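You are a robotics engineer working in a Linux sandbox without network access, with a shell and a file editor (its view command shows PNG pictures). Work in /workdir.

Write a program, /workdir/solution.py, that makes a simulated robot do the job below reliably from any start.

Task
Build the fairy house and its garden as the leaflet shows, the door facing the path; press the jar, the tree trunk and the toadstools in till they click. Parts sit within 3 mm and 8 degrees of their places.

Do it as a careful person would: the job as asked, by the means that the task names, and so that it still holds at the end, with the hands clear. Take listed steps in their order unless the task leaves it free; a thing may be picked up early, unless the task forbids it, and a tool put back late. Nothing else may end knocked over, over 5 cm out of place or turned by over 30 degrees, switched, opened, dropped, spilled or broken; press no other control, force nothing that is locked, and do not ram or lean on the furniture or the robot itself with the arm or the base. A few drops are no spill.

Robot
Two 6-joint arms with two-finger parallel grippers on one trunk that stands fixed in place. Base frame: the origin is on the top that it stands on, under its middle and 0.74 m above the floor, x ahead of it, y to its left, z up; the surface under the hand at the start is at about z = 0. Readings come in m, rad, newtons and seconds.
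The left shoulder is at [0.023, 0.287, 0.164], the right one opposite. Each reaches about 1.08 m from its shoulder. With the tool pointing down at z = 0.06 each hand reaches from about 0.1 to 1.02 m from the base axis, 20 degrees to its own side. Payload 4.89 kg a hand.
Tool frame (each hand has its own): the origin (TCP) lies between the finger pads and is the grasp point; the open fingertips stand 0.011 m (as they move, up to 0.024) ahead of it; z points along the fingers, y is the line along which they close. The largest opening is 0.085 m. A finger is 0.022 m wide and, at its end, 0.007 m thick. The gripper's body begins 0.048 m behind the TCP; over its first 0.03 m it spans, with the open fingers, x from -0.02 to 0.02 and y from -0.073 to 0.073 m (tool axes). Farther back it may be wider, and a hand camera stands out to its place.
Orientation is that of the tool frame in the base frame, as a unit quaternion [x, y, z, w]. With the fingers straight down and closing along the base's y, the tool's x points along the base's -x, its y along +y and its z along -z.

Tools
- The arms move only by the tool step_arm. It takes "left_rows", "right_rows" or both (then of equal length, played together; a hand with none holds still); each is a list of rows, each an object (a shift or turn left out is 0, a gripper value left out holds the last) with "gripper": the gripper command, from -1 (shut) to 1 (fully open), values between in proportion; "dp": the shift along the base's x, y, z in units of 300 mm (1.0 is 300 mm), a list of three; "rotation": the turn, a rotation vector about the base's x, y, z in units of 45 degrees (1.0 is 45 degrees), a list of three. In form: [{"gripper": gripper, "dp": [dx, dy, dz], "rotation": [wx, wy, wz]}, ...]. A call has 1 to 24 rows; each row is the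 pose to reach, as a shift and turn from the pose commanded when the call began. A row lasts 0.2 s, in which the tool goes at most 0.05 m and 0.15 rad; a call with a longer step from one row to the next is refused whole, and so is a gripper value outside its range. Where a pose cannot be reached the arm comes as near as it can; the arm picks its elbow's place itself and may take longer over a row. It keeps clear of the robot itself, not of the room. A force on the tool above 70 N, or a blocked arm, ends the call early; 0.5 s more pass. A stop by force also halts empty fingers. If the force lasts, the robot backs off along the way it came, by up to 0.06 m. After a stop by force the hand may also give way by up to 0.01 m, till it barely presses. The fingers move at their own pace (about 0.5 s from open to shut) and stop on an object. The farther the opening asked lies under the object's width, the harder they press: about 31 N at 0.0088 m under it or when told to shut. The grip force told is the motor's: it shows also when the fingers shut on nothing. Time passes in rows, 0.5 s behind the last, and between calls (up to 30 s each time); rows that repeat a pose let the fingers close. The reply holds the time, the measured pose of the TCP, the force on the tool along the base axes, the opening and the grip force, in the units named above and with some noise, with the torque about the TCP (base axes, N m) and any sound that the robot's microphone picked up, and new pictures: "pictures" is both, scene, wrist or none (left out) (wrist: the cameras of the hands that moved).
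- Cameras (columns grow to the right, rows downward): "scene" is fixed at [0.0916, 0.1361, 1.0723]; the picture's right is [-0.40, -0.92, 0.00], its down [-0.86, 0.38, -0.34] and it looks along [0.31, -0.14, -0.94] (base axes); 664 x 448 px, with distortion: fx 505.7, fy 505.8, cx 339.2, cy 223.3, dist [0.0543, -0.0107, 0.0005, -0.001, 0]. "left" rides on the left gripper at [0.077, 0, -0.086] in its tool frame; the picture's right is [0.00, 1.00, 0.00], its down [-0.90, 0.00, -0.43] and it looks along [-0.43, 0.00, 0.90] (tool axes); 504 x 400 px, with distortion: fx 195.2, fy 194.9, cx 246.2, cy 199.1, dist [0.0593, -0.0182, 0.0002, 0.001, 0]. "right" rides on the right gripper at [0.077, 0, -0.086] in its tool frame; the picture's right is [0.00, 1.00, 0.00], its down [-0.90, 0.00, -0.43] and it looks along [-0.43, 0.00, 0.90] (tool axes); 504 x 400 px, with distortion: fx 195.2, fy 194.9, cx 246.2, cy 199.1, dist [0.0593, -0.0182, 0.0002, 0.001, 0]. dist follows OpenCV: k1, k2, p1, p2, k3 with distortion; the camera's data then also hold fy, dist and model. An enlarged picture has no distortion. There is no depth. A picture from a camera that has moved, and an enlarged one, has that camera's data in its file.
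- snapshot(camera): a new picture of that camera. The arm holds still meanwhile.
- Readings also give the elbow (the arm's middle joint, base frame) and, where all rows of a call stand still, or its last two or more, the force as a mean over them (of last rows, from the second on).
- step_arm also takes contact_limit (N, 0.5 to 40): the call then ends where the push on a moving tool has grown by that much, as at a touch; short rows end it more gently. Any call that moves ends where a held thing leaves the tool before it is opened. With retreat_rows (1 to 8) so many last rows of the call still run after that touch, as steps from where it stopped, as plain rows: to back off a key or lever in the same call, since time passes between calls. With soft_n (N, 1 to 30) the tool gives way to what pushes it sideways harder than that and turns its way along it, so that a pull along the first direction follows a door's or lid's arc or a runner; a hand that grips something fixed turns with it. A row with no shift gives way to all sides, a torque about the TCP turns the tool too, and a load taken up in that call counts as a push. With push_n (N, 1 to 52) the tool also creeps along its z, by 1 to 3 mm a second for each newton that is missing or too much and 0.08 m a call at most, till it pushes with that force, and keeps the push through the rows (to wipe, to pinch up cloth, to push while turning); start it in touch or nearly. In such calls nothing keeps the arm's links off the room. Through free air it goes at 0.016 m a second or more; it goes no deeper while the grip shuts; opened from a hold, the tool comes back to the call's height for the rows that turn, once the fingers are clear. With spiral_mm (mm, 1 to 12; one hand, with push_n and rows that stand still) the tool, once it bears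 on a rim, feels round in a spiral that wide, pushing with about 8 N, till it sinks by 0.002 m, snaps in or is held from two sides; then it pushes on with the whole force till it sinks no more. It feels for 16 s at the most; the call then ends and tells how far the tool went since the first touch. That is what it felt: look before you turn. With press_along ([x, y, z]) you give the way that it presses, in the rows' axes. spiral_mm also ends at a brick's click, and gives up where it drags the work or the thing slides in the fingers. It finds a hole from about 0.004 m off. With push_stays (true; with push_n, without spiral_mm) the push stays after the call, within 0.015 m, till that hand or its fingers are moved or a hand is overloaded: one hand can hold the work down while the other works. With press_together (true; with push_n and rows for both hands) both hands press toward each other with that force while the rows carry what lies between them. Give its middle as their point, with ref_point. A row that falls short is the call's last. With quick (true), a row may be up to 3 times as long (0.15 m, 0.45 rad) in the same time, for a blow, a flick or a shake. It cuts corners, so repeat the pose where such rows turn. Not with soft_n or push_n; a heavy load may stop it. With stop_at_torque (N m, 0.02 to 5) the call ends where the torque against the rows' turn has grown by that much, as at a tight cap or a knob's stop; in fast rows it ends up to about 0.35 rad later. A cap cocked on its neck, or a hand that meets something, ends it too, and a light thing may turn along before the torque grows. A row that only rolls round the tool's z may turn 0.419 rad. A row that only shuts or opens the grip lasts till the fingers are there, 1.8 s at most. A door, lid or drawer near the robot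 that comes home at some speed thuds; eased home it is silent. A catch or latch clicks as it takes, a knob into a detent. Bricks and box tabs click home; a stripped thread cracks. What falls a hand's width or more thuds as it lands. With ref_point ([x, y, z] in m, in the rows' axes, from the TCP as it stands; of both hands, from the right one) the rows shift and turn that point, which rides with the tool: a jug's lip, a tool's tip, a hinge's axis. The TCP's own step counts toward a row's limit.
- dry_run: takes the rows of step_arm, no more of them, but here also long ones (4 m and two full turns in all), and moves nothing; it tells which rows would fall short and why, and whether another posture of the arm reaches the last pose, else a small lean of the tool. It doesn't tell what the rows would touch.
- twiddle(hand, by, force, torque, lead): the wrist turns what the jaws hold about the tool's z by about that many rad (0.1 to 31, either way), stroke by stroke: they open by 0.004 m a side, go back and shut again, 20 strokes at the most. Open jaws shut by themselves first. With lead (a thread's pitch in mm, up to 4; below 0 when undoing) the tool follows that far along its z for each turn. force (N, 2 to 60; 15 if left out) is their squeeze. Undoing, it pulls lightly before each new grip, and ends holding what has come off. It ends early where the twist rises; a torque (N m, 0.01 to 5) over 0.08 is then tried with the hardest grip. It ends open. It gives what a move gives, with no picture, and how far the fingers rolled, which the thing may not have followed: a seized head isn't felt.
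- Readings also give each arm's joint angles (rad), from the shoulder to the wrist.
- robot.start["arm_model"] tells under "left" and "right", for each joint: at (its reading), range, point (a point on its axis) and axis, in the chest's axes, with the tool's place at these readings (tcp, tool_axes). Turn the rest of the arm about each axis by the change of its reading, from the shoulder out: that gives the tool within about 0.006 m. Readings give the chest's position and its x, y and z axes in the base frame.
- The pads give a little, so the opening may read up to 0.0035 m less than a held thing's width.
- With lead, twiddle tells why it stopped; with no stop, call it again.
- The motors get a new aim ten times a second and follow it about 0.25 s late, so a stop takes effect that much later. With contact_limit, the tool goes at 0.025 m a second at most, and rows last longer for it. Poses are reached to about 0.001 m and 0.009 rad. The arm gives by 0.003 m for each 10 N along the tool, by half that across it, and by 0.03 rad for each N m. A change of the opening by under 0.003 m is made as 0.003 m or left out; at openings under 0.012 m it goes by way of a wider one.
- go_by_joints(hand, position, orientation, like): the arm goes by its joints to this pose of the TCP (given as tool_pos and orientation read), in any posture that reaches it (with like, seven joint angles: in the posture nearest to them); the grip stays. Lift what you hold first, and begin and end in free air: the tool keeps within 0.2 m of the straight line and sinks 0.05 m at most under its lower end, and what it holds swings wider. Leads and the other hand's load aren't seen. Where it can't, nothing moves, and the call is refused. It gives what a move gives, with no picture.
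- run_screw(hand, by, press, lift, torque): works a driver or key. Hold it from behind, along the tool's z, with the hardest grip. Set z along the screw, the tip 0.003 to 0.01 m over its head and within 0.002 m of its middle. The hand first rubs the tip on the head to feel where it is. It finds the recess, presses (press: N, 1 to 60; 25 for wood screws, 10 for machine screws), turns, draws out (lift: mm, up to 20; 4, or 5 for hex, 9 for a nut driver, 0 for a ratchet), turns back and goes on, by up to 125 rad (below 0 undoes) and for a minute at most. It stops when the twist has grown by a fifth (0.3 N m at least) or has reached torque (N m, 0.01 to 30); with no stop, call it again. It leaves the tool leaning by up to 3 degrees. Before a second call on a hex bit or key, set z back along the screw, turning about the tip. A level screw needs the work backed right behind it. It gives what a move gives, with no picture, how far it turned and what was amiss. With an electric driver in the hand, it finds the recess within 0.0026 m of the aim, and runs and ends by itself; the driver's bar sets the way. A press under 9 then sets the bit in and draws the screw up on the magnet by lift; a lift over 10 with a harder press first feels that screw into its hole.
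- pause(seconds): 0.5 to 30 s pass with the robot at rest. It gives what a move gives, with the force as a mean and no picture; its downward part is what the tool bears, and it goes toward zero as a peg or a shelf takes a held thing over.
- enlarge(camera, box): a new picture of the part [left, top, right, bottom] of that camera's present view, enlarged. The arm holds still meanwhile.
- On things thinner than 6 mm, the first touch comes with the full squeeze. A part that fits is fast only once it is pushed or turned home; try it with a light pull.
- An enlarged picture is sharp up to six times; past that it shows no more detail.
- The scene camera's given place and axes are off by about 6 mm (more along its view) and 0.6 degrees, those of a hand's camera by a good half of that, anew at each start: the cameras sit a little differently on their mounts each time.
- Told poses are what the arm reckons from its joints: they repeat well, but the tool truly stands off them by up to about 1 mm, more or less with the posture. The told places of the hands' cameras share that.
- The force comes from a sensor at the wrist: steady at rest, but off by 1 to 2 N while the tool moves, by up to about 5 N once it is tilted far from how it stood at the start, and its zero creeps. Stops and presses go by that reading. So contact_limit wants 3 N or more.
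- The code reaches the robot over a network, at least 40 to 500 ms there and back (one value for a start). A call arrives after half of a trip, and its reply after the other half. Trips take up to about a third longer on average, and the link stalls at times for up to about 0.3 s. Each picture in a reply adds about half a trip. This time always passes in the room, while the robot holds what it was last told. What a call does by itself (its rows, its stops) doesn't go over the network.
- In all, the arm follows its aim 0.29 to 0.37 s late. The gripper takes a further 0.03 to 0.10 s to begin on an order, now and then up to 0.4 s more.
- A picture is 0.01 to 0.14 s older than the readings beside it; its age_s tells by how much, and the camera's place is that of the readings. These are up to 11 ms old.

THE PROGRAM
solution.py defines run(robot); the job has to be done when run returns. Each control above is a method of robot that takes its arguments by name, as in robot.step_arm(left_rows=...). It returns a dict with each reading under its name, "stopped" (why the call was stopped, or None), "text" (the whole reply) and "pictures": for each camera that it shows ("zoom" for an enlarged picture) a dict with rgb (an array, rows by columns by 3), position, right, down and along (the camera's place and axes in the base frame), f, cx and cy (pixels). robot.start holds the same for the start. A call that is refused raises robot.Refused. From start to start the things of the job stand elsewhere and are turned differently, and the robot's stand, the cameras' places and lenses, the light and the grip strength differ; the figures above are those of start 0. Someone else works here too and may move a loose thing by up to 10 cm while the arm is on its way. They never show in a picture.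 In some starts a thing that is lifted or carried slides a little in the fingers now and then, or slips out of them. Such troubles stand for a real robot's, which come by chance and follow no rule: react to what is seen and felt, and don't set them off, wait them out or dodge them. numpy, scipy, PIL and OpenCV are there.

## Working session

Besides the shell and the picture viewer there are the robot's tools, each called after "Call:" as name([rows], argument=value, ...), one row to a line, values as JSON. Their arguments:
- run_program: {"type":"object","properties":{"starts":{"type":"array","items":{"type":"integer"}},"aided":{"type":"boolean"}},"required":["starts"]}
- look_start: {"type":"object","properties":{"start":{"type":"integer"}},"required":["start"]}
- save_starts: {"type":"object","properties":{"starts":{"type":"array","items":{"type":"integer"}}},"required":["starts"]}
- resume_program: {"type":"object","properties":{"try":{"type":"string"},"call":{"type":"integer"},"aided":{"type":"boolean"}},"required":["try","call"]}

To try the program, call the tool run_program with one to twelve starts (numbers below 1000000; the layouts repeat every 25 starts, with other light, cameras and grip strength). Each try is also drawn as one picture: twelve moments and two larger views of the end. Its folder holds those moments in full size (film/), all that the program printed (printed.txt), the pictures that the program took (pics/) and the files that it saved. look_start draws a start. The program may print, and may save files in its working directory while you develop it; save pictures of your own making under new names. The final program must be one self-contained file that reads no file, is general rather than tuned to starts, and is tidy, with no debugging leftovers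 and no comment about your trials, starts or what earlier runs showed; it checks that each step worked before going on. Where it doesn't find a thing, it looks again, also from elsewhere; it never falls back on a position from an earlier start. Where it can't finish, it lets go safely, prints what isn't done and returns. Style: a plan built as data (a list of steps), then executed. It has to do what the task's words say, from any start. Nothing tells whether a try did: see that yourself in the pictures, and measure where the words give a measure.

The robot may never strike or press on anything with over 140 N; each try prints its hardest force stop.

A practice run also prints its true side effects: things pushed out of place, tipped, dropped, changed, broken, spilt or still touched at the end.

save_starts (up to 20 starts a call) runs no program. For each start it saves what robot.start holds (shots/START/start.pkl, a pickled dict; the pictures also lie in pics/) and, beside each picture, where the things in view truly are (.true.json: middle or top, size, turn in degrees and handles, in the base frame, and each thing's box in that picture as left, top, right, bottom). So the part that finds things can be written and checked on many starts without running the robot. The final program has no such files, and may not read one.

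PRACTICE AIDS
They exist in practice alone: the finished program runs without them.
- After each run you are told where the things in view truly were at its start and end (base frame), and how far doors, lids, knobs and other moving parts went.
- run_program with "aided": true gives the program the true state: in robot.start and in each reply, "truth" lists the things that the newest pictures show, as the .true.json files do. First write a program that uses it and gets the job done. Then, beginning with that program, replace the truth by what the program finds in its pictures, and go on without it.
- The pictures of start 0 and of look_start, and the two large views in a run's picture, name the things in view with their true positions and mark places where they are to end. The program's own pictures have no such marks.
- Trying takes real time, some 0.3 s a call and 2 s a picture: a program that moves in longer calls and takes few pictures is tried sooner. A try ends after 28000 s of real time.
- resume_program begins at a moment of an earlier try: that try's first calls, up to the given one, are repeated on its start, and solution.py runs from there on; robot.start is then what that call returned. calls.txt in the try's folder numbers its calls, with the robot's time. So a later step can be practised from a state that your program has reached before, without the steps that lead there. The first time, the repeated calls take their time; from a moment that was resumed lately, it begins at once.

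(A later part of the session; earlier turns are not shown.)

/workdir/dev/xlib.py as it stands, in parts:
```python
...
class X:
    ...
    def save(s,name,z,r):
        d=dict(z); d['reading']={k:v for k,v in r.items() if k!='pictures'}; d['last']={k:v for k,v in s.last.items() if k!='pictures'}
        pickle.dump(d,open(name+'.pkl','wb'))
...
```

View /tmp/m182.png

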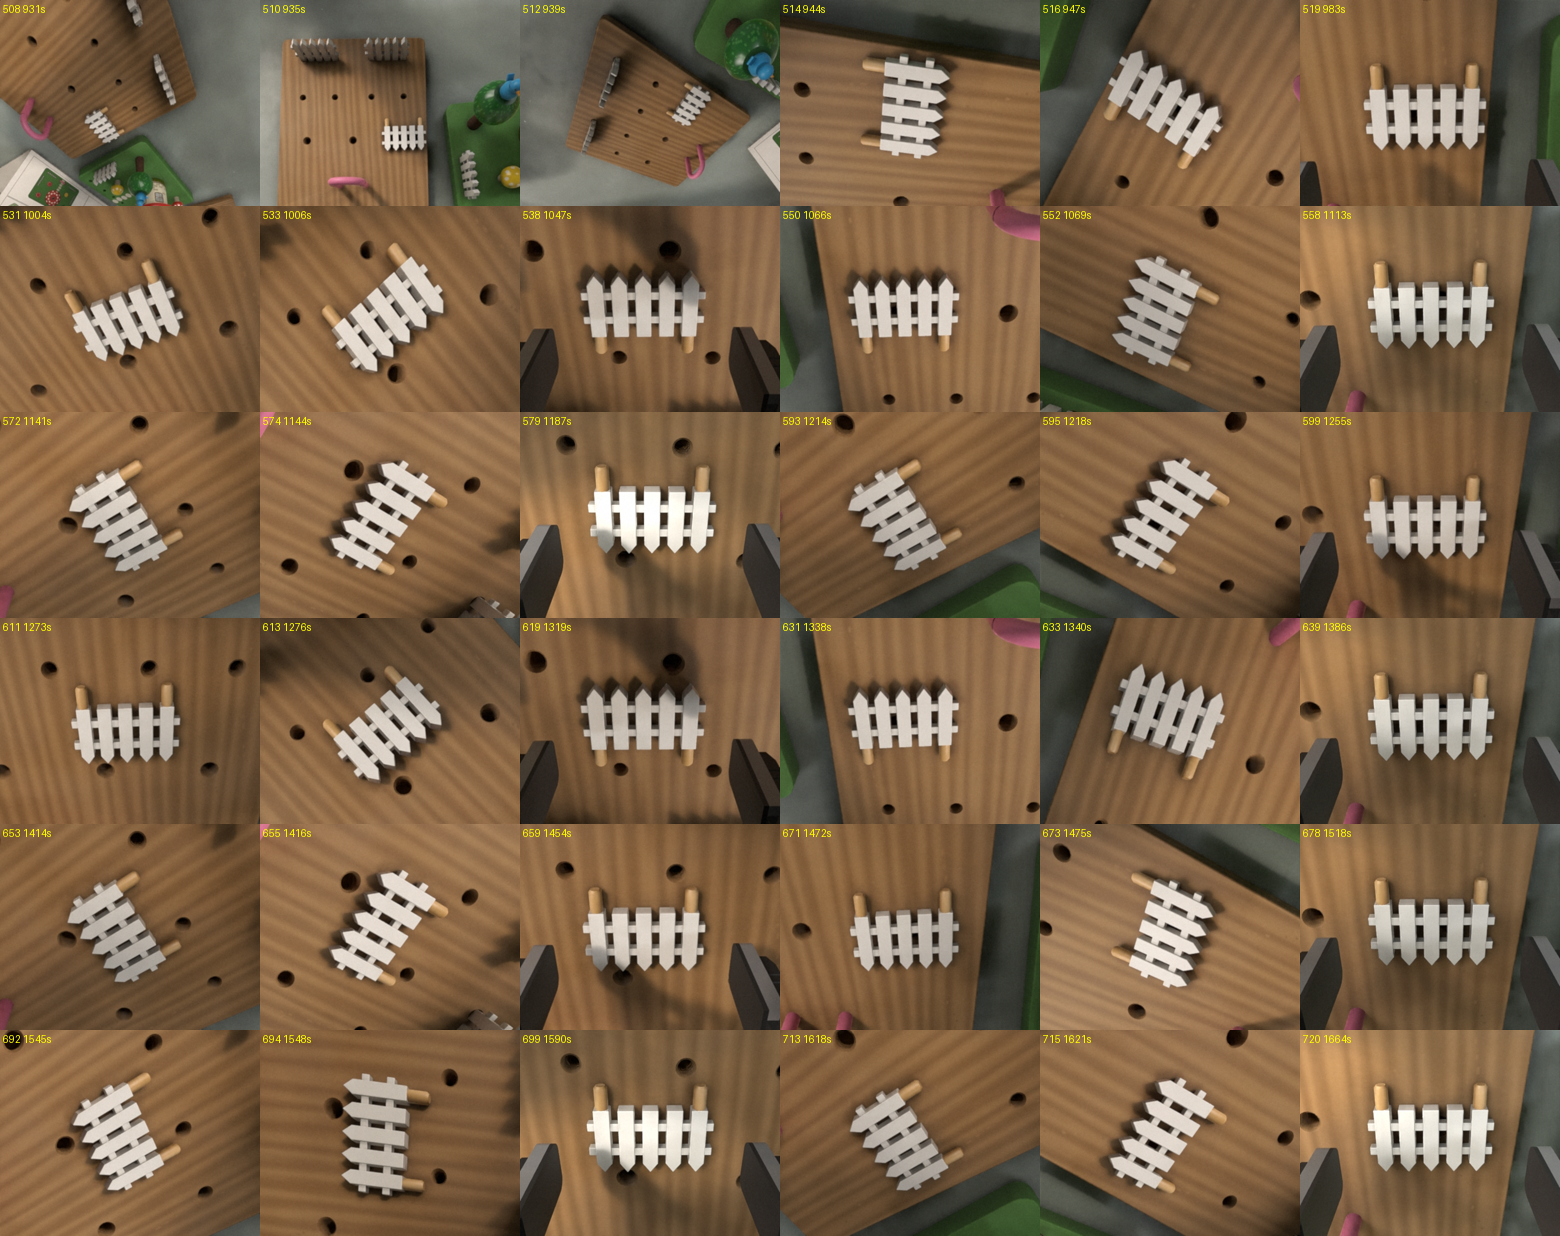

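```bash
cd /workdir && cat dev/s74.py && ls src && cat src/8*.py src/9*.py | head -420
```

```text
from s64 import *
import glob,json,solution as S
D='/workdir/runs/038_start152/'
files=sorted(glob.glob(D+'pics/*_zoom.png')); calls=[int(l.split()[0]) for l in open(D+'calls.txt') if 'enlarge' in l]; F=dict(zip(calls,files))
def view(c):
    j=json.load(open(F[c][:-3]+'json')); j['rgb']=cv2.imread(F[c])[...,::-1]
    v=View(j,'left',np.eye(4),np.eye(4),WIDEST); v.tool=v.told@inv(CAMERA); return v
def state(cs,place):
    room=room_at('037_start127',81); th=room.things['bird']; V=[view(c) for c in cs]; others=room.known(th)
    m=pinpoint(th,V,others,np.array(place),0.02,room.ground(np.array(place))); pose=m.pose
    pose = refine(th, pose @ turn("z", beak_turn(th, pose, V)), V, others).pose
    pose = pose @ turn("z", beak_turn(th, pose, V)); th.pose=room.settled(th,th.upright(pose)); return room,th
if __name__=='__main__':
  out=[]
  for cs,place in (((339,341),(.184,.451,.008)),((367,369),(.175,.45,.008)),((396,398),(.162,.449,.008))):
    room,th=state(cs,place); out.append(th.pose)
    print(cs,(th.centre*1000).round(1),'tilt %.0f dir %.0f'%(angle(th.pose[:3,2],UP),heading(th.pose[:3,2])),'from shoulder',from_shoulders(th.centre).round(3))
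    arms=Arms(Rb,room); pl=Planner(arms); arms.active='left'
    step=[s for s in PLAN if s.name==th.name][0]
    goals=[room.slab.pose @ shift(*np.r_[step.at, step.height] * MM)]
    for spare in (0.006,0.003,0.0):
        Room.finger_room.__defaults__=(None,spare)
        m=pl.plan(th,goals)
        if m:
            T=th.pose@m.grip; print('  spare',spare,m.hand,'cost %.1f w %.1f open %.0f'%(m.cost,m.family.width*1000,m.pick_opening*1000),'lean %.0f toward %.0f'%(angle(T[:3,2],-UP),heading(-T[:3,2])),'closing %.0f'%heading(T[:3,1]),'tips in part',(moved(m.grip,np.array([0,0,fingertip(m.family.width)]))[0]*1000).round(1),m.end[:3,3].round(3))
        else: print('  spare',spare,'none')
        if m: break
  pickle.dump(out,open('b152.pkl','wb'))
00_head.py
10_shapes.py
20_arm.py
30_room.py
40_motion.py
45_colour.py
50_view.py
55_fit.py
60_search.py
65_label.py
70_find.py
75_grasp.py
80_handle.py
90_plan.py
# ---------------------------------------------------------------- picking up, putting down and pressing

LIGHT_PUSH, FIRM_PUSH, CLICK_PUSH = 9, 17, 40       # newtons
HOLDING = 6                                         # the least grip force on a part, in newtons
DOWN, ON_THE_RIM = 0.003, 0.0085                    # heights above its seat up to which a part is down, or in its hole
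ASTRAY = 0.005                                      # a part that sinks farther from its hole is only tipping over
EMPTY = 0.003                                       # fingers that shut farther hold nothing
STEEP_ENOUGH = 55                                   # degrees from the vertical, up to which a view shows the slab well


class Hands:
    """Handles one part at a time.  A grip is the tool's pose in the frame of the part."""

    def __init__(self, finder):
        self.finder, self.arms, self.room = finder, finder.arms, finder.room
        self.grip = None

    def approach(self, hand, tool, opening):
        """Sets the fingers and brings the hand to hover over a pose."""
        self.arms.take(hand)
        self.arms.grip(hand, opening)
        self.arms.go(hand, self.room.hover(hand, tool, opening))

    def line_up(self, hand, tool):
        self.arms.straight(hand, raised(tool, self.arms.tool(hand)[2, 3]))

    def rise(self, hand):
        tool = self.arms.tool(hand)
        self.arms.straight(hand, self.room.hover(hand, tool, self.arms.opening(hand), self.arms.load), 0.012)

    def hold(self, thing, grip):
        self.room.held, self.grip, thing.pose, thing.built = thing, grip, None, False
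        self.arms.load = moved(inv(grip), thing.points[::max(1, len(thing.points) // 250)])

    def let_go(self, hand, opening):
        thing, pose = self.room.held, self.arms.tool(hand) @ inv(self.grip)
        self.arms.grip(hand, opening)
        thing.pose, self.room.held, self.arms.load = pose, None, None
        self.rise(hand)

    def still_holds(self, hand):
        """Feels whether the part is still between the fingers, and notes it as lost if it is not."""
        self.arms.grip(hand, 0)
        if self.arms.opening(hand) < EMPTY:
            self.room.held.trail += (self.arms.tool(hand)[:3, 3],)
            self.room.held, self.arms.load = None, None
        return self.room.held is not None

    def get_clear(self):
        """After a setback: puts down what the hand may still hold, right where it is, and lifts the hand."""
        hand = self.arms.active
        if self.room.held and self.still_holds(hand):
            tool = self.arms.tool(hand)
            self.arms.lower(hand, shift(z=-moved(tool, self.arms.load)[:, 2].min()) @ tool)
            self.let_go(hand, self.arms.opening(hand) + 0.008)
        elif hand:
            self.rise(hand)

    def straddle(self, thing, move):
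        """Lowers the open fingers round a part; if they meet something, it is taken to lie a little to one side."""
        pose, closing_line = thing.pose, (thing.pose @ move.grip)[:3, 1]
        for aside in (0, 0.0015, -0.0015):
            tool = shift(*aside * closing_line) @ pose @ move.grip
            self.line_up(move.hand, tool)
            if self.arms.lower(move.hand, tool) < 0.002:
                thing.pose = tool @ inv(move.grip)
                return
            self.rise(move.hand)
        raise Setback(f"the fingers met something on their way to the {thing.name}")

    def pick_up(self, thing, move, firmly=True):
        """Takes hold of a part.  Under a shoulder, where it could roll out of reach, any hold will do to move it."""
        hand, family = move.hand, move.family
        narrowest, widest = max(family.width - family.shrink - 0.005, 0), family.width + 0.0025
        self.approach(hand, thing.pose @ move.grip, move.pick_opening)
        self.finder.track(thing, hand, thing.centre, thing.radius + 0.015)
        self.straddle(thing, move)
        self.arms.grip(hand, 0 if firmly else narrowest)
        if not firmly and from_shoulders(thing.centre) < UNDER_A_SHOULDER:
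            narrowest, widest = EMPTY, min(move.pick_opening, move.put_opening) - 0.003
            if self.arms.squeeze(hand) < HOLDING:
                self.arms.grip(hand, 0)
        width = self.arms.opening(hand)
        if not narrowest < width < widest or self.arms.squeeze(hand) < HOLDING:
            self.arms.grip(hand, move.pick_opening)
            raise Setback(f"the fingers closed to {width / MM:.0f} mm on the {thing.name}, which is not as planned")
        thing.trail = (thing.centre,)
        self.hold(thing, inv(thing.pose) @ self.arms.tool(hand))

    def transfer(self, thing, move, step=None):
        """Carries out a move.  `step` is the step of the plan, if the move ends in the part's seat."""
        self.pick_up(thing, move, firmly=step is not None or thing.kind == "jar")
        hand, picked_at = move.hand, self.arms.tool(move.hand)
        try:
            self.rise(hand)
            self.seat(thing, move, step) if step else self.set_down(thing, move, move.end)
        except Setback:
            if self.still_holds(hand):
                self.set_down(thing, move, picked_at @ inv(self.grip))
                self.let_go(hand, move.pick_opening)
            raise
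        self.let_go(hand, move.put_opening)

    def adjust(self, thing, move):
        """Carries out a small move without taking the part out of its hole."""
        change = move.end @ inv(thing.pose)
        self.pick_up(thing, move)
        here = self.arms.tool(move.hand)
        target = change @ here
        target[2, 3] = here[2, 3]
        self.arms.run(move.hand, line(here, target, MM), contact_limit=2 * TOUCH)
        self.let_go(move.hand, move.put_opening)

    def shove(self, thing, hand, start, end):
        """Pushes a part along with the shut fingertips."""
        self.approach(hand, start, 0)
        if self.arms.lower(hand, start) > 0.002:
            raise Setback(f"the fingers met something on their way to the {thing.name}")
        self.arms.run(hand, line(start, end, 0.004), contact_limit=TOUCH)
        reached = self.arms.tool(hand)
        thing.pose = shift(*unit(gap(start, end)[0]) * max(0, norm(gap(start, reached)[0]) - 0.009)) @ thing.pose
        self.arms.straight(hand, line(reached, start, 0.004)[0])
        self.rise(hand)

    def bring(self, thing, move, end):
        """Hovers with a part over a pose."""
        self.arms.go(move.hand, self.room.hover(move.hand, end @ self.grip, move.put_opening, self.arms.load))
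        if self.arms.opening(move.hand) < EMPTY:
            raise Setback(f"the {thing.name} has slipped out of the fingers")

    def set_down(self, thing, move, end):
        self.bring(thing, move, end)
        self.line_up(move.hand, end @ self.grip)
        self.arms.lower(move.hand, shift(z=-0.001) @ end @ self.grip)

    def seat(self, thing, move, step):
        """Takes the part in the hand to its seat and puts it in.  A small slide is at first only partly believed."""
        hand, slab, host = move.hand, self.room.slab, self.room.things[step.host]
        end, by_the_head = move.end.copy(), thing.kind == "bird" and move.family.width <= HEAD_AND_BEAK
        drop, host_clicked = (inv(slab.pose) @ end)[2, 3] - step.height * MM, host.clicked
        for small in (0 if by_the_head else max(0.0045, 0.15 * thing.radius), 0):
            self.bring(thing, move, end)
            seen = self.finder.in_hand(thing, hand, self.grip, by_the_head)
            if norm(gap(inv(seen), inv(self.grip))[0]) > small:
                self.hold(thing, seen)
                self.bring(thing, move, end)
            else:
                self.hold(thing, inv(between(inv(self.grip), inv(seen), [1 / 3])[0]))
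            held = [replace(thing, pose=self.arms.tool(hand) @ inv(self.grip))]
            if host is not slab or angle((self.arms.tool(hand) @ CAMERA)[:3, 3] - end[:3, 3], UP) < STEEP_ENOUGH:
                self.finder.track(host, hand, end[:3, 3], 0.09 if host is slab else host.radius + 0.015, held)
            if host is not slab:
                end[:2, 3] = (move.end[:2, 3] + host.top[:2]) / 2
            target = end @ self.grip
            if not self.room.finger_room(hand, shift(z=0.006) @ target[None], move.family.width, spare=0)[0]:
                raise Setback(f"the {thing.name} has slid too far for its seat")
            self.line_up(hand, target)
            if self.insert(thing, hand, target, drop, step.clicks and drop < MM):
                return
            self.rise(hand)
            if host.clicked != host_clicked:
                raise Setback(f"the {host.name} has come loose")
        raise Setback(f"the {thing.name} does not go into its seat")

    def insert(self, thing, hand, target, drop, clicks):
        """Lowers a part into its hole, feeling for it if need be, and tells whether it went in."""
        arms, clicks_before = self.arms, self.arms.clicks

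        def short():
            return arms.above(hand, target) if arms.clicks == clicks_before else 0.0

        arms.lower(hand, shift(z=-0.001 - drop) @ target)
        if short() > DOWN:
            arms.press(hand, LIGHT_PUSH, short())
        if short() > ON_THE_RIM:
            arms.feel_for_hole(hand)
            if short() > ON_THE_RIM or norm(gap(arms.tool(hand), target)[0][:2]) > ASTRAY:
                return False
        if clicks and arms.clicks == clicks_before:
            arms.press(hand, CLICK_PUSH, short() + 0.003)
        elif short() > DOWN:
            arms.press(hand, FIRM_PUSH, short())
        thing.clicked = clicks and arms.clicks > clicks_before
        return True

    def press_home(self, thing):
        """Presses on top of a part with the shut fingertips."""
        tools = np.array([shift(*thing.top) @ tool_facing(yaw, pitch) @ shift(z=-fingertip(0))
                          for pitch in (0, -15, 15) for yaw in sorted(range(-180, 180, 15), key=abs)])
        for hand in sorted(PARKED, key=lambda hand: hand != self.arms.active):
            for tool in tools[self.room.finger_room(hand, shift(z=-0.008) @ tools, 0, thing) > 0][:1]:
                self.approach(hand, tool, 0)
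                if self.arms.lower(hand, shift(z=-0.002) @ tool) > ON_THE_RIM:
                    raise Setback(f"the fingers met something on their way to the {thing.name}")
                self.arms.press(hand, CLICK_PUSH, 0.012)
                thing.clicked = True
                return self.rise(hand)
        raise Setback(f"the fingers cannot press on the {thing.name}")


# ---------------------------------------------------------------- the plan

# A step: the part, its seat on the slab (millimetres, degrees), what it sits on, and whether it clicks in.
Step = namedtuple("Step", "name kind at height yaw host clicks", defaults=(0, "slab", False))
PLAN = [
    Step("candle", "candle", RING, 28.5),
    Step("jar", "jar", RING, 22, clicks=True),
    Step("yellow toadstool", "yellow toadstool", STOOL_SEATS[0], 11, clicks=True),
    Step("front red toadstool", "red toadstool", STOOL_SEATS[1], 11, clicks=True),
    Step("back red toadstool", "red toadstool", STOOL_SEATS[2], 11, clicks=True),
    Step("tree trunk", "trunk", TRUNK_SEAT, 11, clicks=True),
    Step("tree crown", "crown", TRUNK_SEAT, 62, host="tree trunk"),
    Step("bird", "bird", TRUNK_SEAT, 89, host="tree crown"),
    Step("roof", "roof", RING, 92, host="jar"),
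    Step("chimney pot", "pot", RING, 131, host="roof"),
    Step("left side fence", "fence", (-107, -14), 11, 90),
    Step("left front fence", "fence", (-72, -68), 11),
    Step("right front fence", "fence", (72, -68), 11),
    Step("right side fence", "fence", (107, -14), 11, 90),
    Step("arch", "arch", (0, -68), 11),
]
SAME_TURNS = {"jar": (0,), "bird": (0,), "fence": (0, 180), "arch": (0, 180)}
HIDDEN_AT_THE_END = ("candle", "jar", "trunk")
NEAR_ENOUGH, STRAIGHT_ENOUGH = 0.003, 8
STRICTNESS = (0.7,) * 5 + (1,) * 11                 # for each attempt at a step, the share of these that is accepted
TROUBLES = (Setback, ValueError, IndexError, cv2.error)


class Builder:
    def __init__(self, robot):
        supports = [Thing(name, name.split()[-1]) for name in ("slab", "leaflet", "left board", "right board")]
        self.room = Room(supports + [Thing(step.name, step.kind) for step in PLAN])
        self.arms = Arms(robot, self.room)
        self.finder = Finder(Eyes(robot, self.arms))
        self.planner, self.hands = Planner(self.arms), Hands(self.finder)

    def seats(self, step):
        seat = self.room.slab.pose @ shift(*np.r_[step.at, step.height] * MM) @ turn("z", step.yaw)
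        return [seat @ turn("z", yaw) for yaw in SAME_TURNS.get(step.kind, ANY_TURN)]

    def misfit(self, step):
        """The seat that suits a part's turn best, the shift of the part's middle from it, and the angle."""
        thing = self.room.things[step.name]
        turned, seat = min(((np.degrees(norm(gap(seat, thing.pose)[1])), seat) for seat in self.seats(step)),
                           key=lambda pair: pair[0])
        if step.kind not in SAME_TURNS or thing.clicked and not thing.facing_known:
            turned = angle(thing.pose[:3, 2], UP)
        elif not thing.facing_known:
            turned = 180
        return seat, thing.centre - moved(seat, thing.middle)[0], turned

    def sits_well(self, step, strictness):
        _, offset, turned = self.misfit(step)
        return norm(offset) < strictness * NEAR_ENOUGH and turned < strictness * STRAIGHT_ENOUGH

    def advance(self, step, strictness):
        """Looks at a part and does the next thing that it needs; tells whether it was found in its seat."""
        thing = self.room.things[step.name]
        self.finder.locate(thing)
        if not self.sits_well(step, strictness) and norm(self.misfit(step)[1]) < 0.008:
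            self.finder.check_slab()
        seat, offset, turned = self.misfit(step)
        over_its_hole = norm(offset[:2]) < 0.008 and turned < 25 and thing.radius * norm(thing.pose[:2, 2]) < 0.009
        in_its_hole = over_its_hole and abs(offset[2]) < 0.0015
        if self.sits_well(step, strictness) and thing.clicked == step.clicks:
            thing.built = True
        elif over_its_hole and step.clicks and (offset[2] > 0.0015 or not thing.clicked) and offset[2] < 0.009:
            self.hands.press_home(thing)
        elif in_its_hole and (move := self.planner.finishing_move(thing, thing.pose, [seat])):
            self.hands.adjust(thing, move)
        else:
            self.carry(step, thing)
        return thing.built

    def carry(self, step, thing):
        """Takes a part to its seat or to a better place to start from, or else makes room round it."""
        thing.clicked, seats = False, self.seats(step)
        if move := self.planner.plan(thing, seats if thing.facing_known else self.planner.rests(thing, [np.eye(4)])):
            into_seat = norm(move.end[:3, 3] - seats[0][:3, 3]) < max(DROPS) + MM
            return self.hands.transfer(thing, move, step if into_seat else None)
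        for other in self.room.neighbours(thing):
            if self.finder.examine(other) and (move := self.planner.aside(other)):
                return self.hands.transfer(other, move)
        if push := self.planner.shove(thing):
            return self.hands.shove(thing, *push)
        if move := self.planner.last_resort(thing):
            return self.hands.transfer(thing, move)
        raise Setback(f"the fingers cannot get at the {thing.name}")

    def build(self, step):
        self.room.things[step.name].built, self.room.whim = False, 0.0
        for strictness in STRICTNESS:
            try:
                if self.advance(step, strictness):
                    return
            except TROUBLES as trouble:
                print(f"{step.name}: {trouble}; trying again")
                self.room.whim += 0.4
                self.recover(step)
                self.mend(step)
        raise Setback(f"the {step.name} could not be put in its place")

    def recover(self, step):
        """Gets the hand clear and checks what else may have moved."""
        thing = self.room.things[step.name]
        with suppress(*TROUBLES):
            self.hands.get_clear()
            self.arms.park()
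            self.finder.check_slab()
            if thing.pose is not None:
                self.finder.look_round(thing.centre)

    def mend(self, step):
        """Repeats the earlier steps whose parts may have come loose, and have nothing on top yet."""
        for earlier in PLAN[:PLAN.index(step)]:
            part = self.room.things[earlier.name]
            covered = any(other.host == earlier.name and self.room.things[other.name].built for other in PLAN)
            if not (covered or part.built and part.clicked == earlier.clicks):
                self.build(earlier)

    def prepare(self):
        self.arms.clear_the_table()
        for attempts_left in (2, 1, 0):
            try:
                return self.finder.map_the_table()
            except TROUBLES:
                self.room.whim += 0.8
                if not attempts_left:
                    raise

    def inspect(self):
        """The steps whose parts no longer seem to sit in their places."""
        views = self.finder.check_slab()
        parts = [(step, self.room.things[step.name]) for step in PLAN if step.kind not in HIDDEN_AT_THE_END]
        return [step for step, part in parts if agreement(part, part.pose, views, self.room.known(part)) < LIKELY]


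def run(robot):
    builder = Builder(robot)
    try:
        builder.prepare()
        for step in PLAN:
            builder.build(step)
            builder.mend(step)
        for step in builder.inspect():
            builder.build(step)
        print("The fairy house and its garden are built.")
    except TROUBLES as trouble:
        print(f"Stopped: {trouble}. Not done:", ", ".join(part.name for part in builder.room.parts if not part.built))
    with suppress(*TROUBLES):
        builder.hands.get_clear()
        builder.arms.park()
```

```bash
cd /workdir && python3 - <<'E'
from PIL import Image, ImageDraw
S=[174,175,176,352,178,179,180,181,183,184,185]
W,H=640,400
im=Image.new('RGB',(W*3,H*4))
for i,s in enumerate(S):
    a=Image.open(f'runs/041_start{s}/film.png').convert('RGB').crop((0,600,640,1000)); ImageDraw.Draw(a).text((30,5),str(s),fill='red'); im.paste(a,((i%3)*W,(i//3)*H))
im.save('/tmp/ends041.png')
E
for s in 174 175 176 352 178 179 180 181 183 184 185; do echo "== $s: $(tail -1 runs/041_start$s/printed.txt | cut -c1-160)"; done
```

```text
== 174: The fairy house and its garden are built.
== 175: The fairy house and its garden are built.
== 176: The fairy house and its garden are built.
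== 352: The fairy house and its garden are built.
== 178: The fairy house and its garden are built.
== 179: The fairy house and its garden are built.
== 180: The fairy house and its garden are built.
== 181: The fairy house and its garden are built.
== 183: The fairy house and its garden are built.
== 184: The fairy house and its garden are built.
== 185: The fairy house and its garden are built.
```

View /tmp/ends041.png

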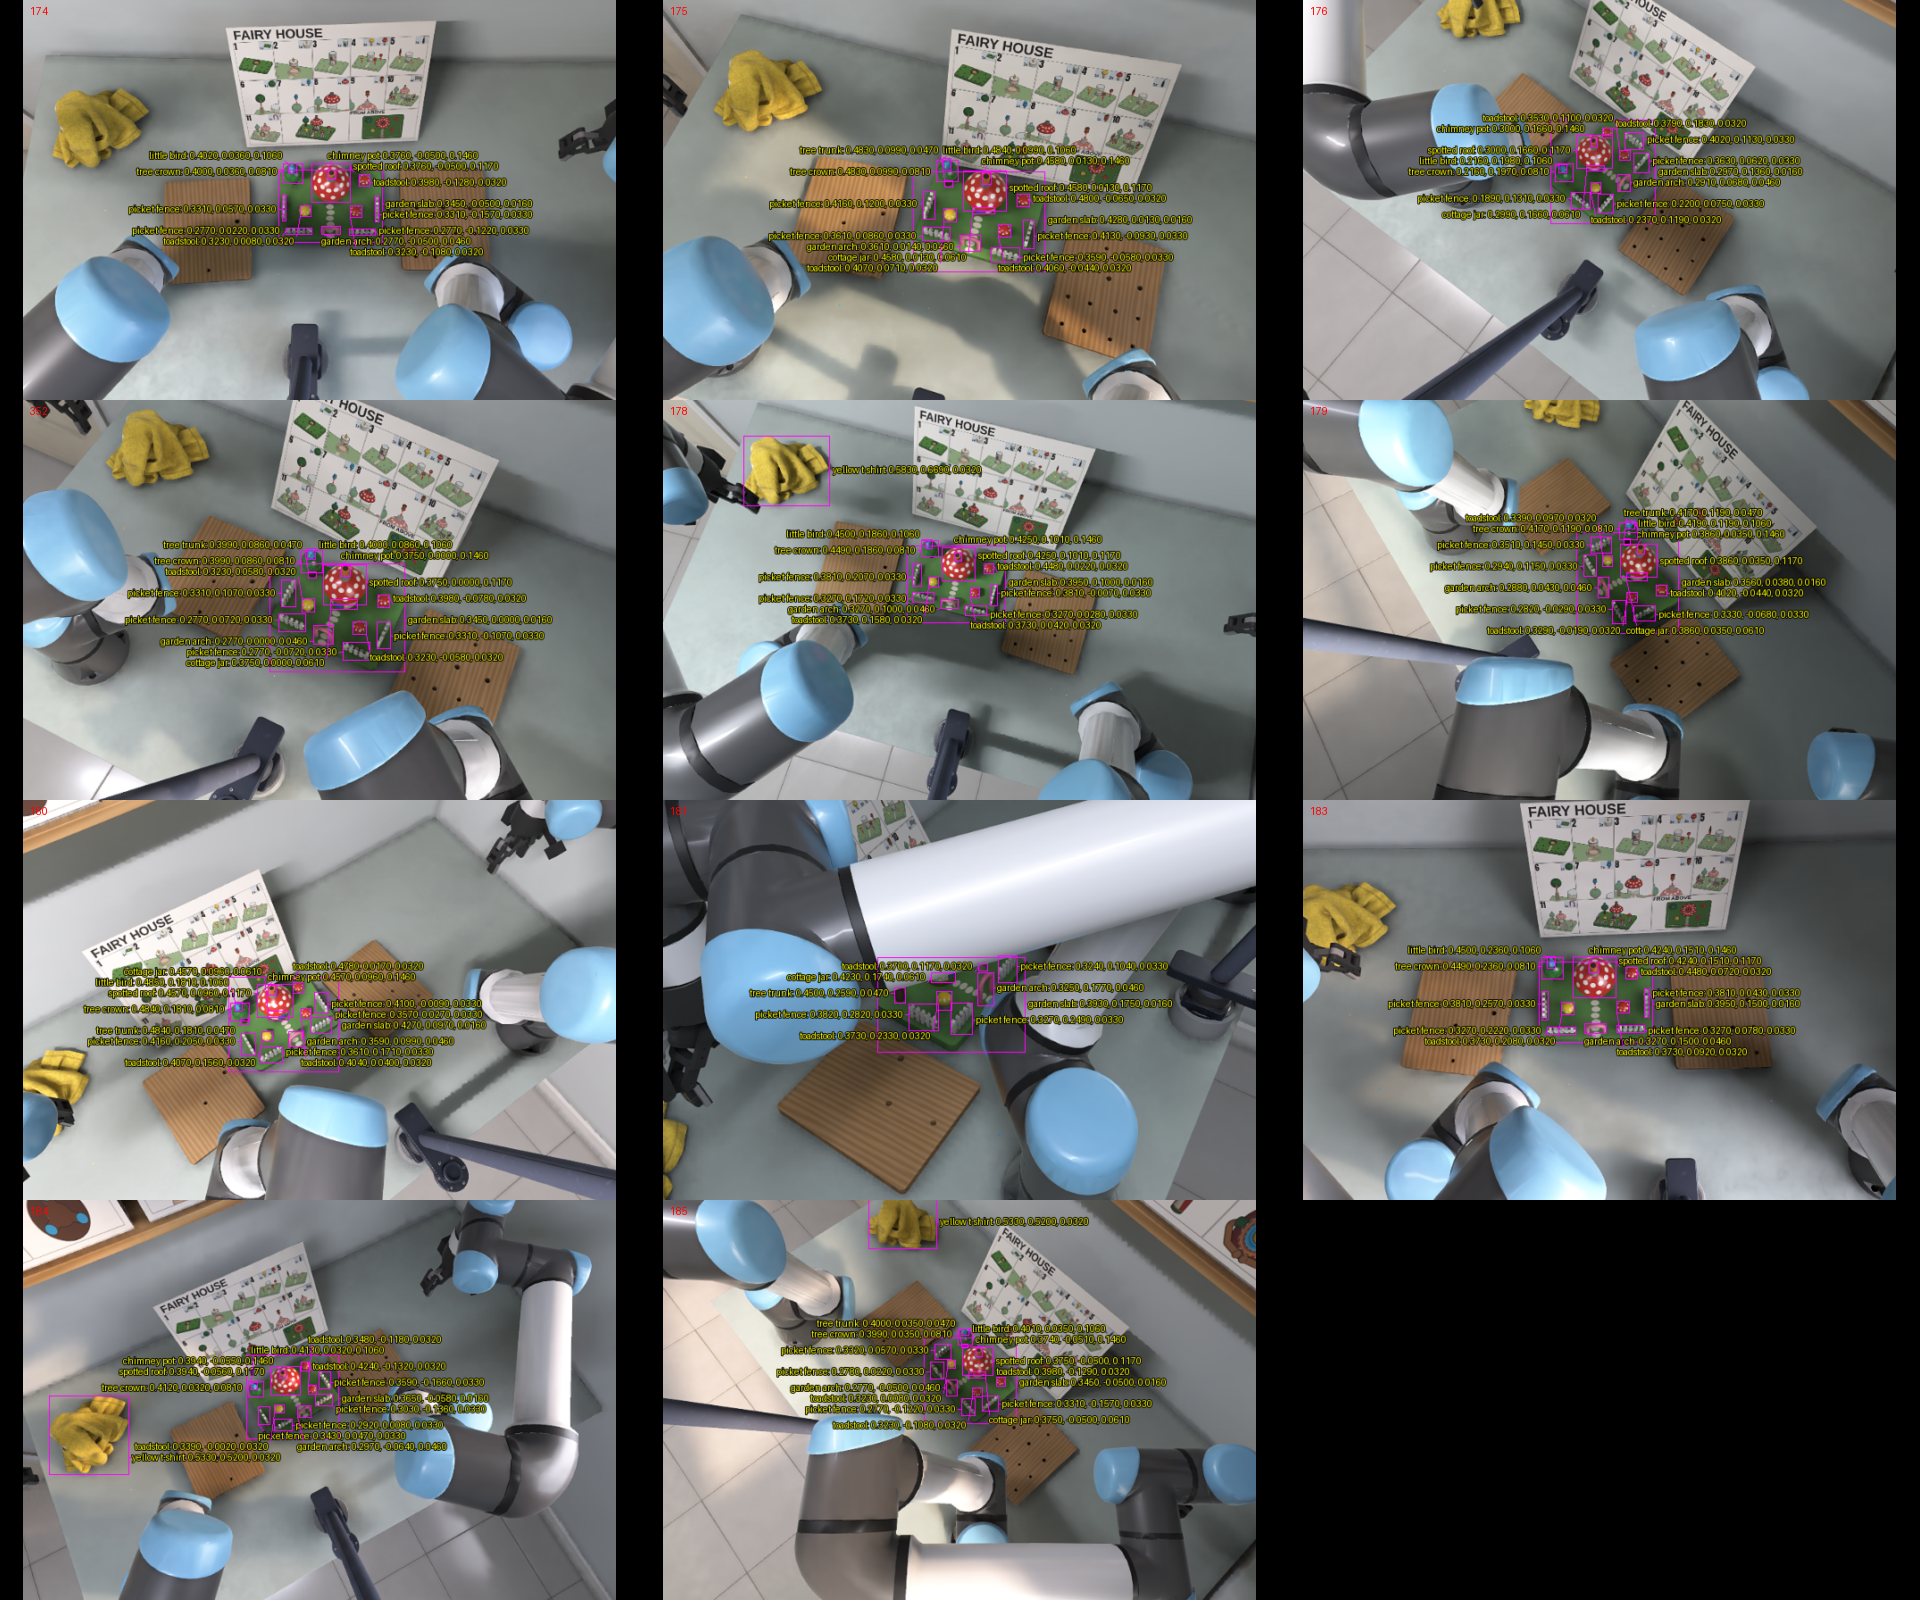

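```bash
cd /workdir && cat dev/s64.py | head -40; cat dev/rec.py | head -60; ls -d runs/*start{7,32,57,82,107,132,157} 2>/dev/null; for d in $(ls -d runs/*start{7,32,57,82,107,132,157} 2>/dev/null); do echo $d $(ls $d | tr '\n' ' '); done; cat src/30_room.py
```

```text
from s24 import *
import time
np.set_printoptions(linewidth=200,suppress=True)
class Rb: start={}
def go(run,pic,name,whim=0):
    room=room_at(run,pic); arms=Arms(Rb,room); pl=Planner(arms); th=room.things[name]; arms.active='left'; room.whim=whim
    step=[s for s in PLAN if s.name==th.name][0]
    seat=room.slab.pose @ shift(*np.r_[step.at, step.height] * MM); goals=[seat@turn('z',y) for y in ANY_TURN]
    t=time.time(); m=pl.plan(th,goals); print(run,th.centre.round(3),'dir %.0f'%heading(th.pose[:3,2]),'t %.1f'%(time.time()-t))
    if m:
        T=th.pose@m.grip; print('  ',m.hand,'cost %.1f w %.1f open %.0f'%(m.cost,m.family.width*1000,m.pick_opening*1000),'lean %.0f toward %.0f'%(angle(T[:3,2],-UP),heading(-T[:3,2])),'closing %.0f'%heading(T[:3,1]),m.end[:3,3].round(3))
    t=time.time()
    try:
        h,a,b=pl.shove(th); print('   shove az %.0f'%heading(b[:3,3]-a[:3,3]),h,a[:3,3].round(3),b[:3,3].round(3),'lean %.0f toward %.0f'%(angle(a[:3,2],-UP),heading(-a[:3,2])),'t %.1f'%(time.time()-t))
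    except Setback as e: print('  ',e,'t %.1f'%(time.time()-t))
if __name__=='__main__':
    go('031_start114',94,'chimney pot'); go('027_start64',104,'chimney pot');go('026_start39',91,'chimney pot');go('035_start114',12,'chimney pot');go('031_start118',123,'chimney pot')


# ---- dev only: recording
import sys, pickle, time, traceback
REC=[]; PR=[]; XY=[]; STATE={'robot':None,'tag':'','truth':None,'b':None}
def log(*a):
    b=STATE['b']; print('%6.1f'%b.arms.reading['t'],*a,file=LOG,flush=True)
def V6(T): return np.r_[T[:3,3]*1000,np.degrees(cv2.Rodrigues(T[:3,:3])[0][:,0])].round(1).tolist()
def desc(th,pose=None):
    pose=th.pose if pose is None else pose
    if pose is None: return 'None'
    return '%s tilt %.0f dir %.0f yaw %.0f'%((moved(pose,th.middle)[0]*1000).round(1).tolist(),angle(pose[:3,2],UP),heading(pose[:3,2]),heading(pose[:3,0]))
KINDS={'garden slab':'slab','small electric candle':'candle','spotted roof':'roof','chimney pot':'pot','tree crown':'crown','little bird':'bird','picket fence':'fence','garden arch':'arch','cottage jar':'jar','tree trunk':'trunk','toadstool':'red toadstool'}
def truth_things(truth):
    out=[]
    for t in truth:
        if t['name'] in KINDS:
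            th=Thing(KINDS[t['name']],KINDS[t['name']]); R=turn('z',float(t['yaw']))@turn('x',float(t['tilt'])); th.pose=shift(*t['centre'])@R@shift(*-th.middle); out.append(th)
    return out
def vs_truth(th,pose=None):
    pose=th.pose if pose is None else pose
    if pose is None or not STATE['truth']: return ''
    c=moved(pose,th.middle)[0]; L=[t for t in STATE['truth'] if KINDS.get(t['name'],'').split()[-1:]==th.kind.split()[-1:]]
    if not L: return '| not in truth'
    t=min(L,key=lambda t:norm(c-t['centre'])); return '| err %s true tilt %s yaw %s'%(((c-t['centre'])*1000).round(1).tolist(),t['tilt'],t['yaw'])
class Spy:
    def __init__(s,r): s.r=r; s.start=r.start; s.Refused=r.Refused; s.n=0
    def enlarge(s,**k):
        s.n+=1; o=s.r.enlarge(**k); STATE['truth']=o.get('truth'); return o
    def step_arm(s,**k):
        if STATE['b'].arms.reading['t']>2300: raise TimeoutError
        s.n+=1; o=s.r.step_arm(**k); h='left' if 'left_rows' in k else 'right'
        extra=[l[:110] for l in o.get('text','').split('\n') if l.startswith(('heard','the ')) ]
        if STATE['tag'].startswith('press '): PR.append('%.1f/%s%s'%(o[h+'_tool_pos'][2]*1000,','.join('%.0f'%x for x in np.array(o[h+'_force'])-STATE['b'].arms.idle_force),' SNAP' if extra else '')); XY.append(o[h+'_tool_pos'][:2])
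        if o['stopped'] or extra and not STATE['tag'].startswith('press ') or 'push_n' in k: print('%6.1f'%o['t'],'   #%d'%s.n,{a:b for a,b in k.items() if 'rows' not in a and a!='press_along'},np.round(np.array(o[h+'_tool_pos'])*1000,1).tolist(),o[h+'_force'],o[h+'_width'],(o['stopped'] or '').replace('the force on the tool changed by as much as was asked','touch')[7:100],extra,file=LOG,flush=True)
        return o
def wrap(cls,name,before=None,after=None):
    f=getattr(cls,name)
    def g(self,*a,**k):
        old=STATE['tag']; STATE['tag']=name+' '+(a[0].name if a and hasattr(a[0],'name') else '') if name not in('shoot','lower','grip') else old
        if before: before(self,*a,**k)
        try: r=f(self,*a,**k)
        except Setback as e: log('  !',name,e); raise
        finally: STATE['tag']=old
        if after: after(self,r,*a,**k)
        return r
    setattr(cls,name,g)
def _shot(self,v,*a,**k):
    REC.append(dict(tag=STATE['tag'],hand=v.hand,png=cv2.imencode('.png',v.rgb)[1].tobytes(),f=v.focal,middle=v.middle,told=v.told,camera=v.camera,tool=v.tool,opening=v.opening,truth=STATE['truth'],t=self.arms.reading['t'],n=self.robot.n,things=[(t.name,t.kind,None if t.pose is None else t.pose.copy()) for t in self.room.things.values()]))
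wrap(Eyes,'shoot',after=_shot)
LAST={}
_pin,_ref=pinpoint,refine
def pinpoint(*a,**k):
    m=_pin(*a,**k); LAST['score']=m.score
    if STATE['tag'].startswith(('search','find_support')): log('    hunch',a[0].kind,'%.2f'%m.score,desc(a[0],m.pose) if m.pose is not None else None)
    return m
def refine(*a,**k):
    f=_ref(*a,**k); LAST['support']=f.support; LAST['sups']=(LAST.get('sups',[])+[f.support])[-5:]; LAST['fit']=f; LAST['from']=a[1]; return f
wrap(Finder,'examine',after=lambda s,r,th:log('examine',th.name,'pic',len(REC),'%.2f'%LAST['score'],desc(th),th.facing_known,vs_truth(th)))
wrap(Finder,'track',after=lambda s,r,th,*a:log('track',th.name,'pic',len(REC),'sup %.2f'%LAST['support'],'moved',((th.centre-moved(LAST['from'],th.middle)[0])*1000).round(1).tolist(),vs_truth(th)))
runs/007_start7
runs/011_start7
runs/023_start7
runs/024_start32
runs/028_start57
runs/030_start107
runs/038_start157
runs/007_start7 cal_left0.pkl cal_left1.pkl cal_left2.pkl cal_right0.pkl cal_right1.pkl cal_right2.pkl calls.txt film film.png full_left.pkl full_right.pkl pics printed.txt solution.py sur_left.pkl sur_right.pkl
runs/011_start7 calls.txt film film.png pics printed.txt rec.pkl solution.py
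runs/023_start7 calls.txt film film.png log.txt pics printed.txt rec.pkl solution.py
runs/024_start32 calls.txt film film.png log.txt pics printed.txt rec.pkl solution.py
runs/028_start57 calls.txt film film.png log.txt pics printed.txt rec.pkl solution.py
runs/030_start107 calls.txt film film.png log.txt pics printed.txt rec.pkl solution.py
runs/038_start157 calls.txt film film.png pics printed.txt solution.py
# ---------------------------------------------------------------- what the arms must keep clear of

CELL, MAP_CORNER, MAP_SIZE = 0.002, np.array([-0.3, -0.9]), (600, 950)
NEAREST_WALL, WALL_BEHIND_LEAFLET, SIDE_WALL = 0.685, 0.225, -0.69
SHELF_DEPTH, SHELF_HEIGHT = 0.235, 0.585
ABOVE_LEAFLET, ABOVE_PARTS, PERCH = 0.28, 0.115, 0.075
CAMERA_POLE = np.array([(x, 0.0, z, 0.06) for x in (-0.03, 0.02) for z in np.arange(0, 1.0, 0.06)])
FINGER_ROOM, UNDER_FINGERS = (0.002, 0.004, 0.006, 0.010), 0.0005
SPARE = 0.006                                   # the arm stays only where it has this much more room than it needs
UNDERSIDE = np.array([direction(a, lean) for a in range(0, 360, 45) for lean in (90, 135)] + [-UP])


class Relief:
    """A height map of the given things.  Whatever stays above it can also rise straight up."""

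    def __init__(self, things):
        self.heights = np.zeros(MAP_SIZE, np.float32)
        self.grown = {0: self.heights}
        for thing in things:
            for piece in thing.pieces:
                if piece.faces is None:
                    self.add(piece, thing.pose)

    def add(self, piece, pose):
        corners = (moved(pose, piece.points)[:, :2] - MAP_CORNER) / CELL
        low = np.clip(np.floor(corners.min(axis=0)), 0, MAP_SIZE).astype(int)
        high = np.clip(np.ceil(corners.max(axis=0)) + 1, 0, MAP_SIZE).astype(int)
        window = slice(low[0], high[0]), slice(low[1], high[1])
        planes = piece.planes @ inv(pose)
        room = -(np.moveaxis(np.mgrid[window], 0, -1) * CELL + MAP_CORNER) @ planes[:, :2].T - planes[:, 3]
        upper = planes[:, 2] > 1e-6
        top = (room[..., upper] / planes[upper, 2]).min(axis=-1)
        bottom = (room[..., ~upper] / np.minimum(planes[~upper, 2], -1e-6)).max(axis=-1)
        self.heights[window] = np.maximum(self.heights[window], np.where(bottom <= top, top, 0))

    def at(self, points, margin=0.0):
        """The greatest height within a margin of each point."""
        cells = round(margin / CELL)
        if cells not in self.grown:
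            disc = np.hypot(*np.mgrid[-cells:cells + 1, -cells:cells + 1]) <= cells + 0.45
            self.grown[cells] = cv2.dilate(self.heights, disc.astype(np.uint8))
        index = np.clip(np.rint((points[..., :2] - MAP_CORNER) / CELL).astype(int), 0, np.subtract(MAP_SIZE, 1))
        return self.grown[cells][index[..., 0], index[..., 1]]

    def below(self, points, margin, height):
        """Whether each set of points keeps a margin to the sides and a height above everything."""
        return (points[..., 2] >= self.at(points, margin) + height).all(axis=-1)


class Room:
    """The things whose places are known, the walls, and the robot itself."""

    def __init__(self, things):
        self.things = {thing.name: thing for thing in things}
        self.parts = [thing for thing in things if thing.kind not in SUPPORTS]
        self.slab, self.leaflet = self.things["slab"], self.things["leaflet"]
        self.held = None
        self.resting_arm = {}
        self.reliefs = {}
        self.random, self.whim = np.random.default_rng(0), 0.0

    def whims(self, count):
        """Chance costs that grow with each setback, so that a new attempt differs from the last."""
        return self.whim * self.random.random(count)

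    def known(self, but=None):
        return [thing for thing in self.things.values() if thing.pose is not None and thing is not but]

    def missing(self):
        return [part for part in self.parts if part.pose is None and part is not self.held]

    def neighbours(self, thing):
        """The loose parts that may be in the way of fingers that reach for a thing, the nearest first."""
        gaps = {part: norm(part.centre - thing.centre) - part.radius - thing.radius
                for part in self.known(thing) if part in self.parts and not part.built}
        return sorted((part for part in gaps if gaps[part] < 0.03), key=gaps.get)

    def relief_of(self, things):
        key = b"".join(thing.pose.tobytes() for thing in things)
        if key not in self.reliefs:
            self.reliefs = dict(list(self.reliefs.items())[-2:])
            self.reliefs[key] = Relief(things)
        return self.reliefs[key]

    def relief(self, but=None):
        return self.relief_of(self.known(but))

    def ground(self, place):
        """What a part at a place may rest on: the supports or, high up, what has been built."""
        perched = place[2] > PERCH
        return self.relief_of([thing for thing in self.known() if thing.kind in SUPPORTS or thing.built and perched])

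    def settled(self, thing, pose):
        """The pose of a lying part with a slight gap between it and the ground taken out."""
        points = moved(pose, thing.points)
        above = np.min(points[:, 2] - self.ground(points[0]).at(points))
        return shift(z=-above) @ pose if pose[2, 2] < 0.9 and abs(above) < 0.0022 else pose

    def reachable(self, hand, tools, spare=0.0):
        """Whether the arm can take each tool pose, clear of the robot, the walls, the shelf and the things."""
        joints = joints_for(hand, tools, 8 * spare)
        free = ~np.isnan(joints[:, 0])
        if free.any():
            body = posture(hand, joints[free])[1]
            wall = max(NEAREST_WALL, 0 if self.leaflet.pose is None else self.leaflet.pose[0, 3] + WALL_BEHIND_LEAFLET)
            x, y, z, radius = np.moveaxis(np.hstack(body) + (0, 0, 0, spare), -1, 0)
            shelf = (x + radius > wall - SHELF_DEPTH) & (z + radius > SHELF_HEIGHT)
            good = ~(shelf | (x + radius > wall - 0.02) | (y - radius < SIDE_WALL)).any(axis=1)
            good &= apart(np.hstack([body.links, body.hand]), body.root) > 0.037 + spare
            good &= apart(np.hstack(body[1:]), self.resting_arm[OTHER[hand]]) > 0.066 + spare
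            good &= apart(np.hstack(body[1:]), CAMERA_POLE) > 0.034 + spare
            good &= apart(body.root, CAMERA_POLE) > 0.03 + spare
            low = np.hstack([body.elbow, body.links, body.heel])[:, :, None]
            under = (low[..., :3] + low[..., 3:] * UNDERSIDE).reshape(len(low), -1, 3)
            free[free] = good & self.relief().below(under, 0.018 + spare, 0.014 + spare)
        return free

    def finger_room(self, hand, tools, opening, but=None, spare=SPARE):
        """The sideways room that the fingers have in each tool pose; 0 where they cannot come down to it."""
        fingers, body, _ = gripper(round(opening, 3))
        relief = self.relief(but)
        free = ~np.isnan(joints_for(hand, tools)[:, 0])
        free[free] = relief.below(moved(tools[free], fingers), FINGER_ROOM[0], UNDER_FINGERS)
        free[free] = relief.below(moved(tools[free], body), 0.006, 0.005)
        for lift in (0, 0.04, 0.08):
            tested = free & ((lift < 0.05) | (from_shoulders(tools[:, :3, 3]) > UNDER_A_SHOULDER))
            free[tested] = self.reachable(hand, shift(z=lift) @ tools[tested], spare)
        room = np.zeros(len(tools))
        points = moved(tools[free], fingers)
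        room[free] = np.max([margin * relief.below(points, margin, UNDER_FINGERS) for margin in FINGER_ROOM], axis=0)
        return room

    def aloft(self, hand, tools, opening, load=None, spare=0.0):
        """Whether the hand, with the points of what it carries, is well clear of everything in each pose."""
        points = moved(tools, np.vstack(gripper(round(opening, 3))[:2] + (() if load is None else (load,))))
        floor = ABOVE_LEAFLET if self.leaflet.pose is None else ABOVE_PARTS if self.missing() else 0
        free = self.relief().below(points, 0.016, 0.015) & (points[..., 2].min(axis=-1, initial=1) > floor)
        free[free] = self.reachable(hand, tools[free], spare)
        return free

    def hover(self, hand, tool, opening, load=None):
        """The lowest pose straight above a tool pose in which the hand is well clear of everything."""
        tools = np.array([shift(z=height) @ tool for height in np.arange(0.016, 0.3, 0.004)])
        for tool in tools[self.aloft(hand, tools, opening, load)]:
            return shift(z=0.002) @ tool
        raise Setback("there is no room for the hand above the place")

    def in_sight(self, hand, tools, target, radius):
        """Whether the arms leave the hand's camera a free view of a ball, from each of some reachable tool poses."""
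        along = np.linspace(0, 0.9, 10)[:, None]
        cone = target + along * ((tools @ CAMERA)[:, None, :3, 3] - target)
        cone = np.dstack([cone, np.broadcast_to(min(radius, 0.03) * (1 - along), (len(tools), 10, 1))])
        arm = np.hstack(posture(hand, joints_for(hand, tools))[1][:-1])
        return (apart(cone, arm) > 0) & (apart(cone, self.resting_arm[OTHER[hand]]) > 0)

    def free_spots(self, thing, count):
        """Level places, well apart, where the thing can be put down with the most room round it."""
        relief, middle = self.relief(thing), self.slab.centre
        spots = np.array(list(product(np.arange(0.18, self.leaflet.pose[0, 3], 0.015),
                                      middle[1] + np.arange(-0.36, 0.36, 0.015), [0.0])))
        spots[:, 2] = relief.at(spots)
        radii = np.arange(0.004, 0.11, 0.008)
        rises = relief.at(spots[:, None, None] + radii[:, None, None] * np.c_[circle(48), np.zeros(48)], 0.004)
        rises = rises - spots[:, 2, None, None]
        level = (np.abs(rises[:, radii < thing.radius + 0.01]) < 0.001).all(axis=(1, 2)) & (spots[:, 2] < 0.025)
        level &= from_shoulders(spots) > CRAMPED
        crowding = np.clip(rises.max(axis=2) / 0.03, 0, 1) @ (0.004 / radii)
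        cost = 3 * crowding + 2 * norm(spots - thing.centre, axis=1) + 2 * norm(spots - middle, axis=1)
        chosen = []
        for spot in spots[level][np.argsort(cost[level])]:
            if len(chosen) < count and all(norm(spot - other) > 0.05 for other in [thing.centre, *chosen]):
                chosen.append(spot)
        return chosen
```

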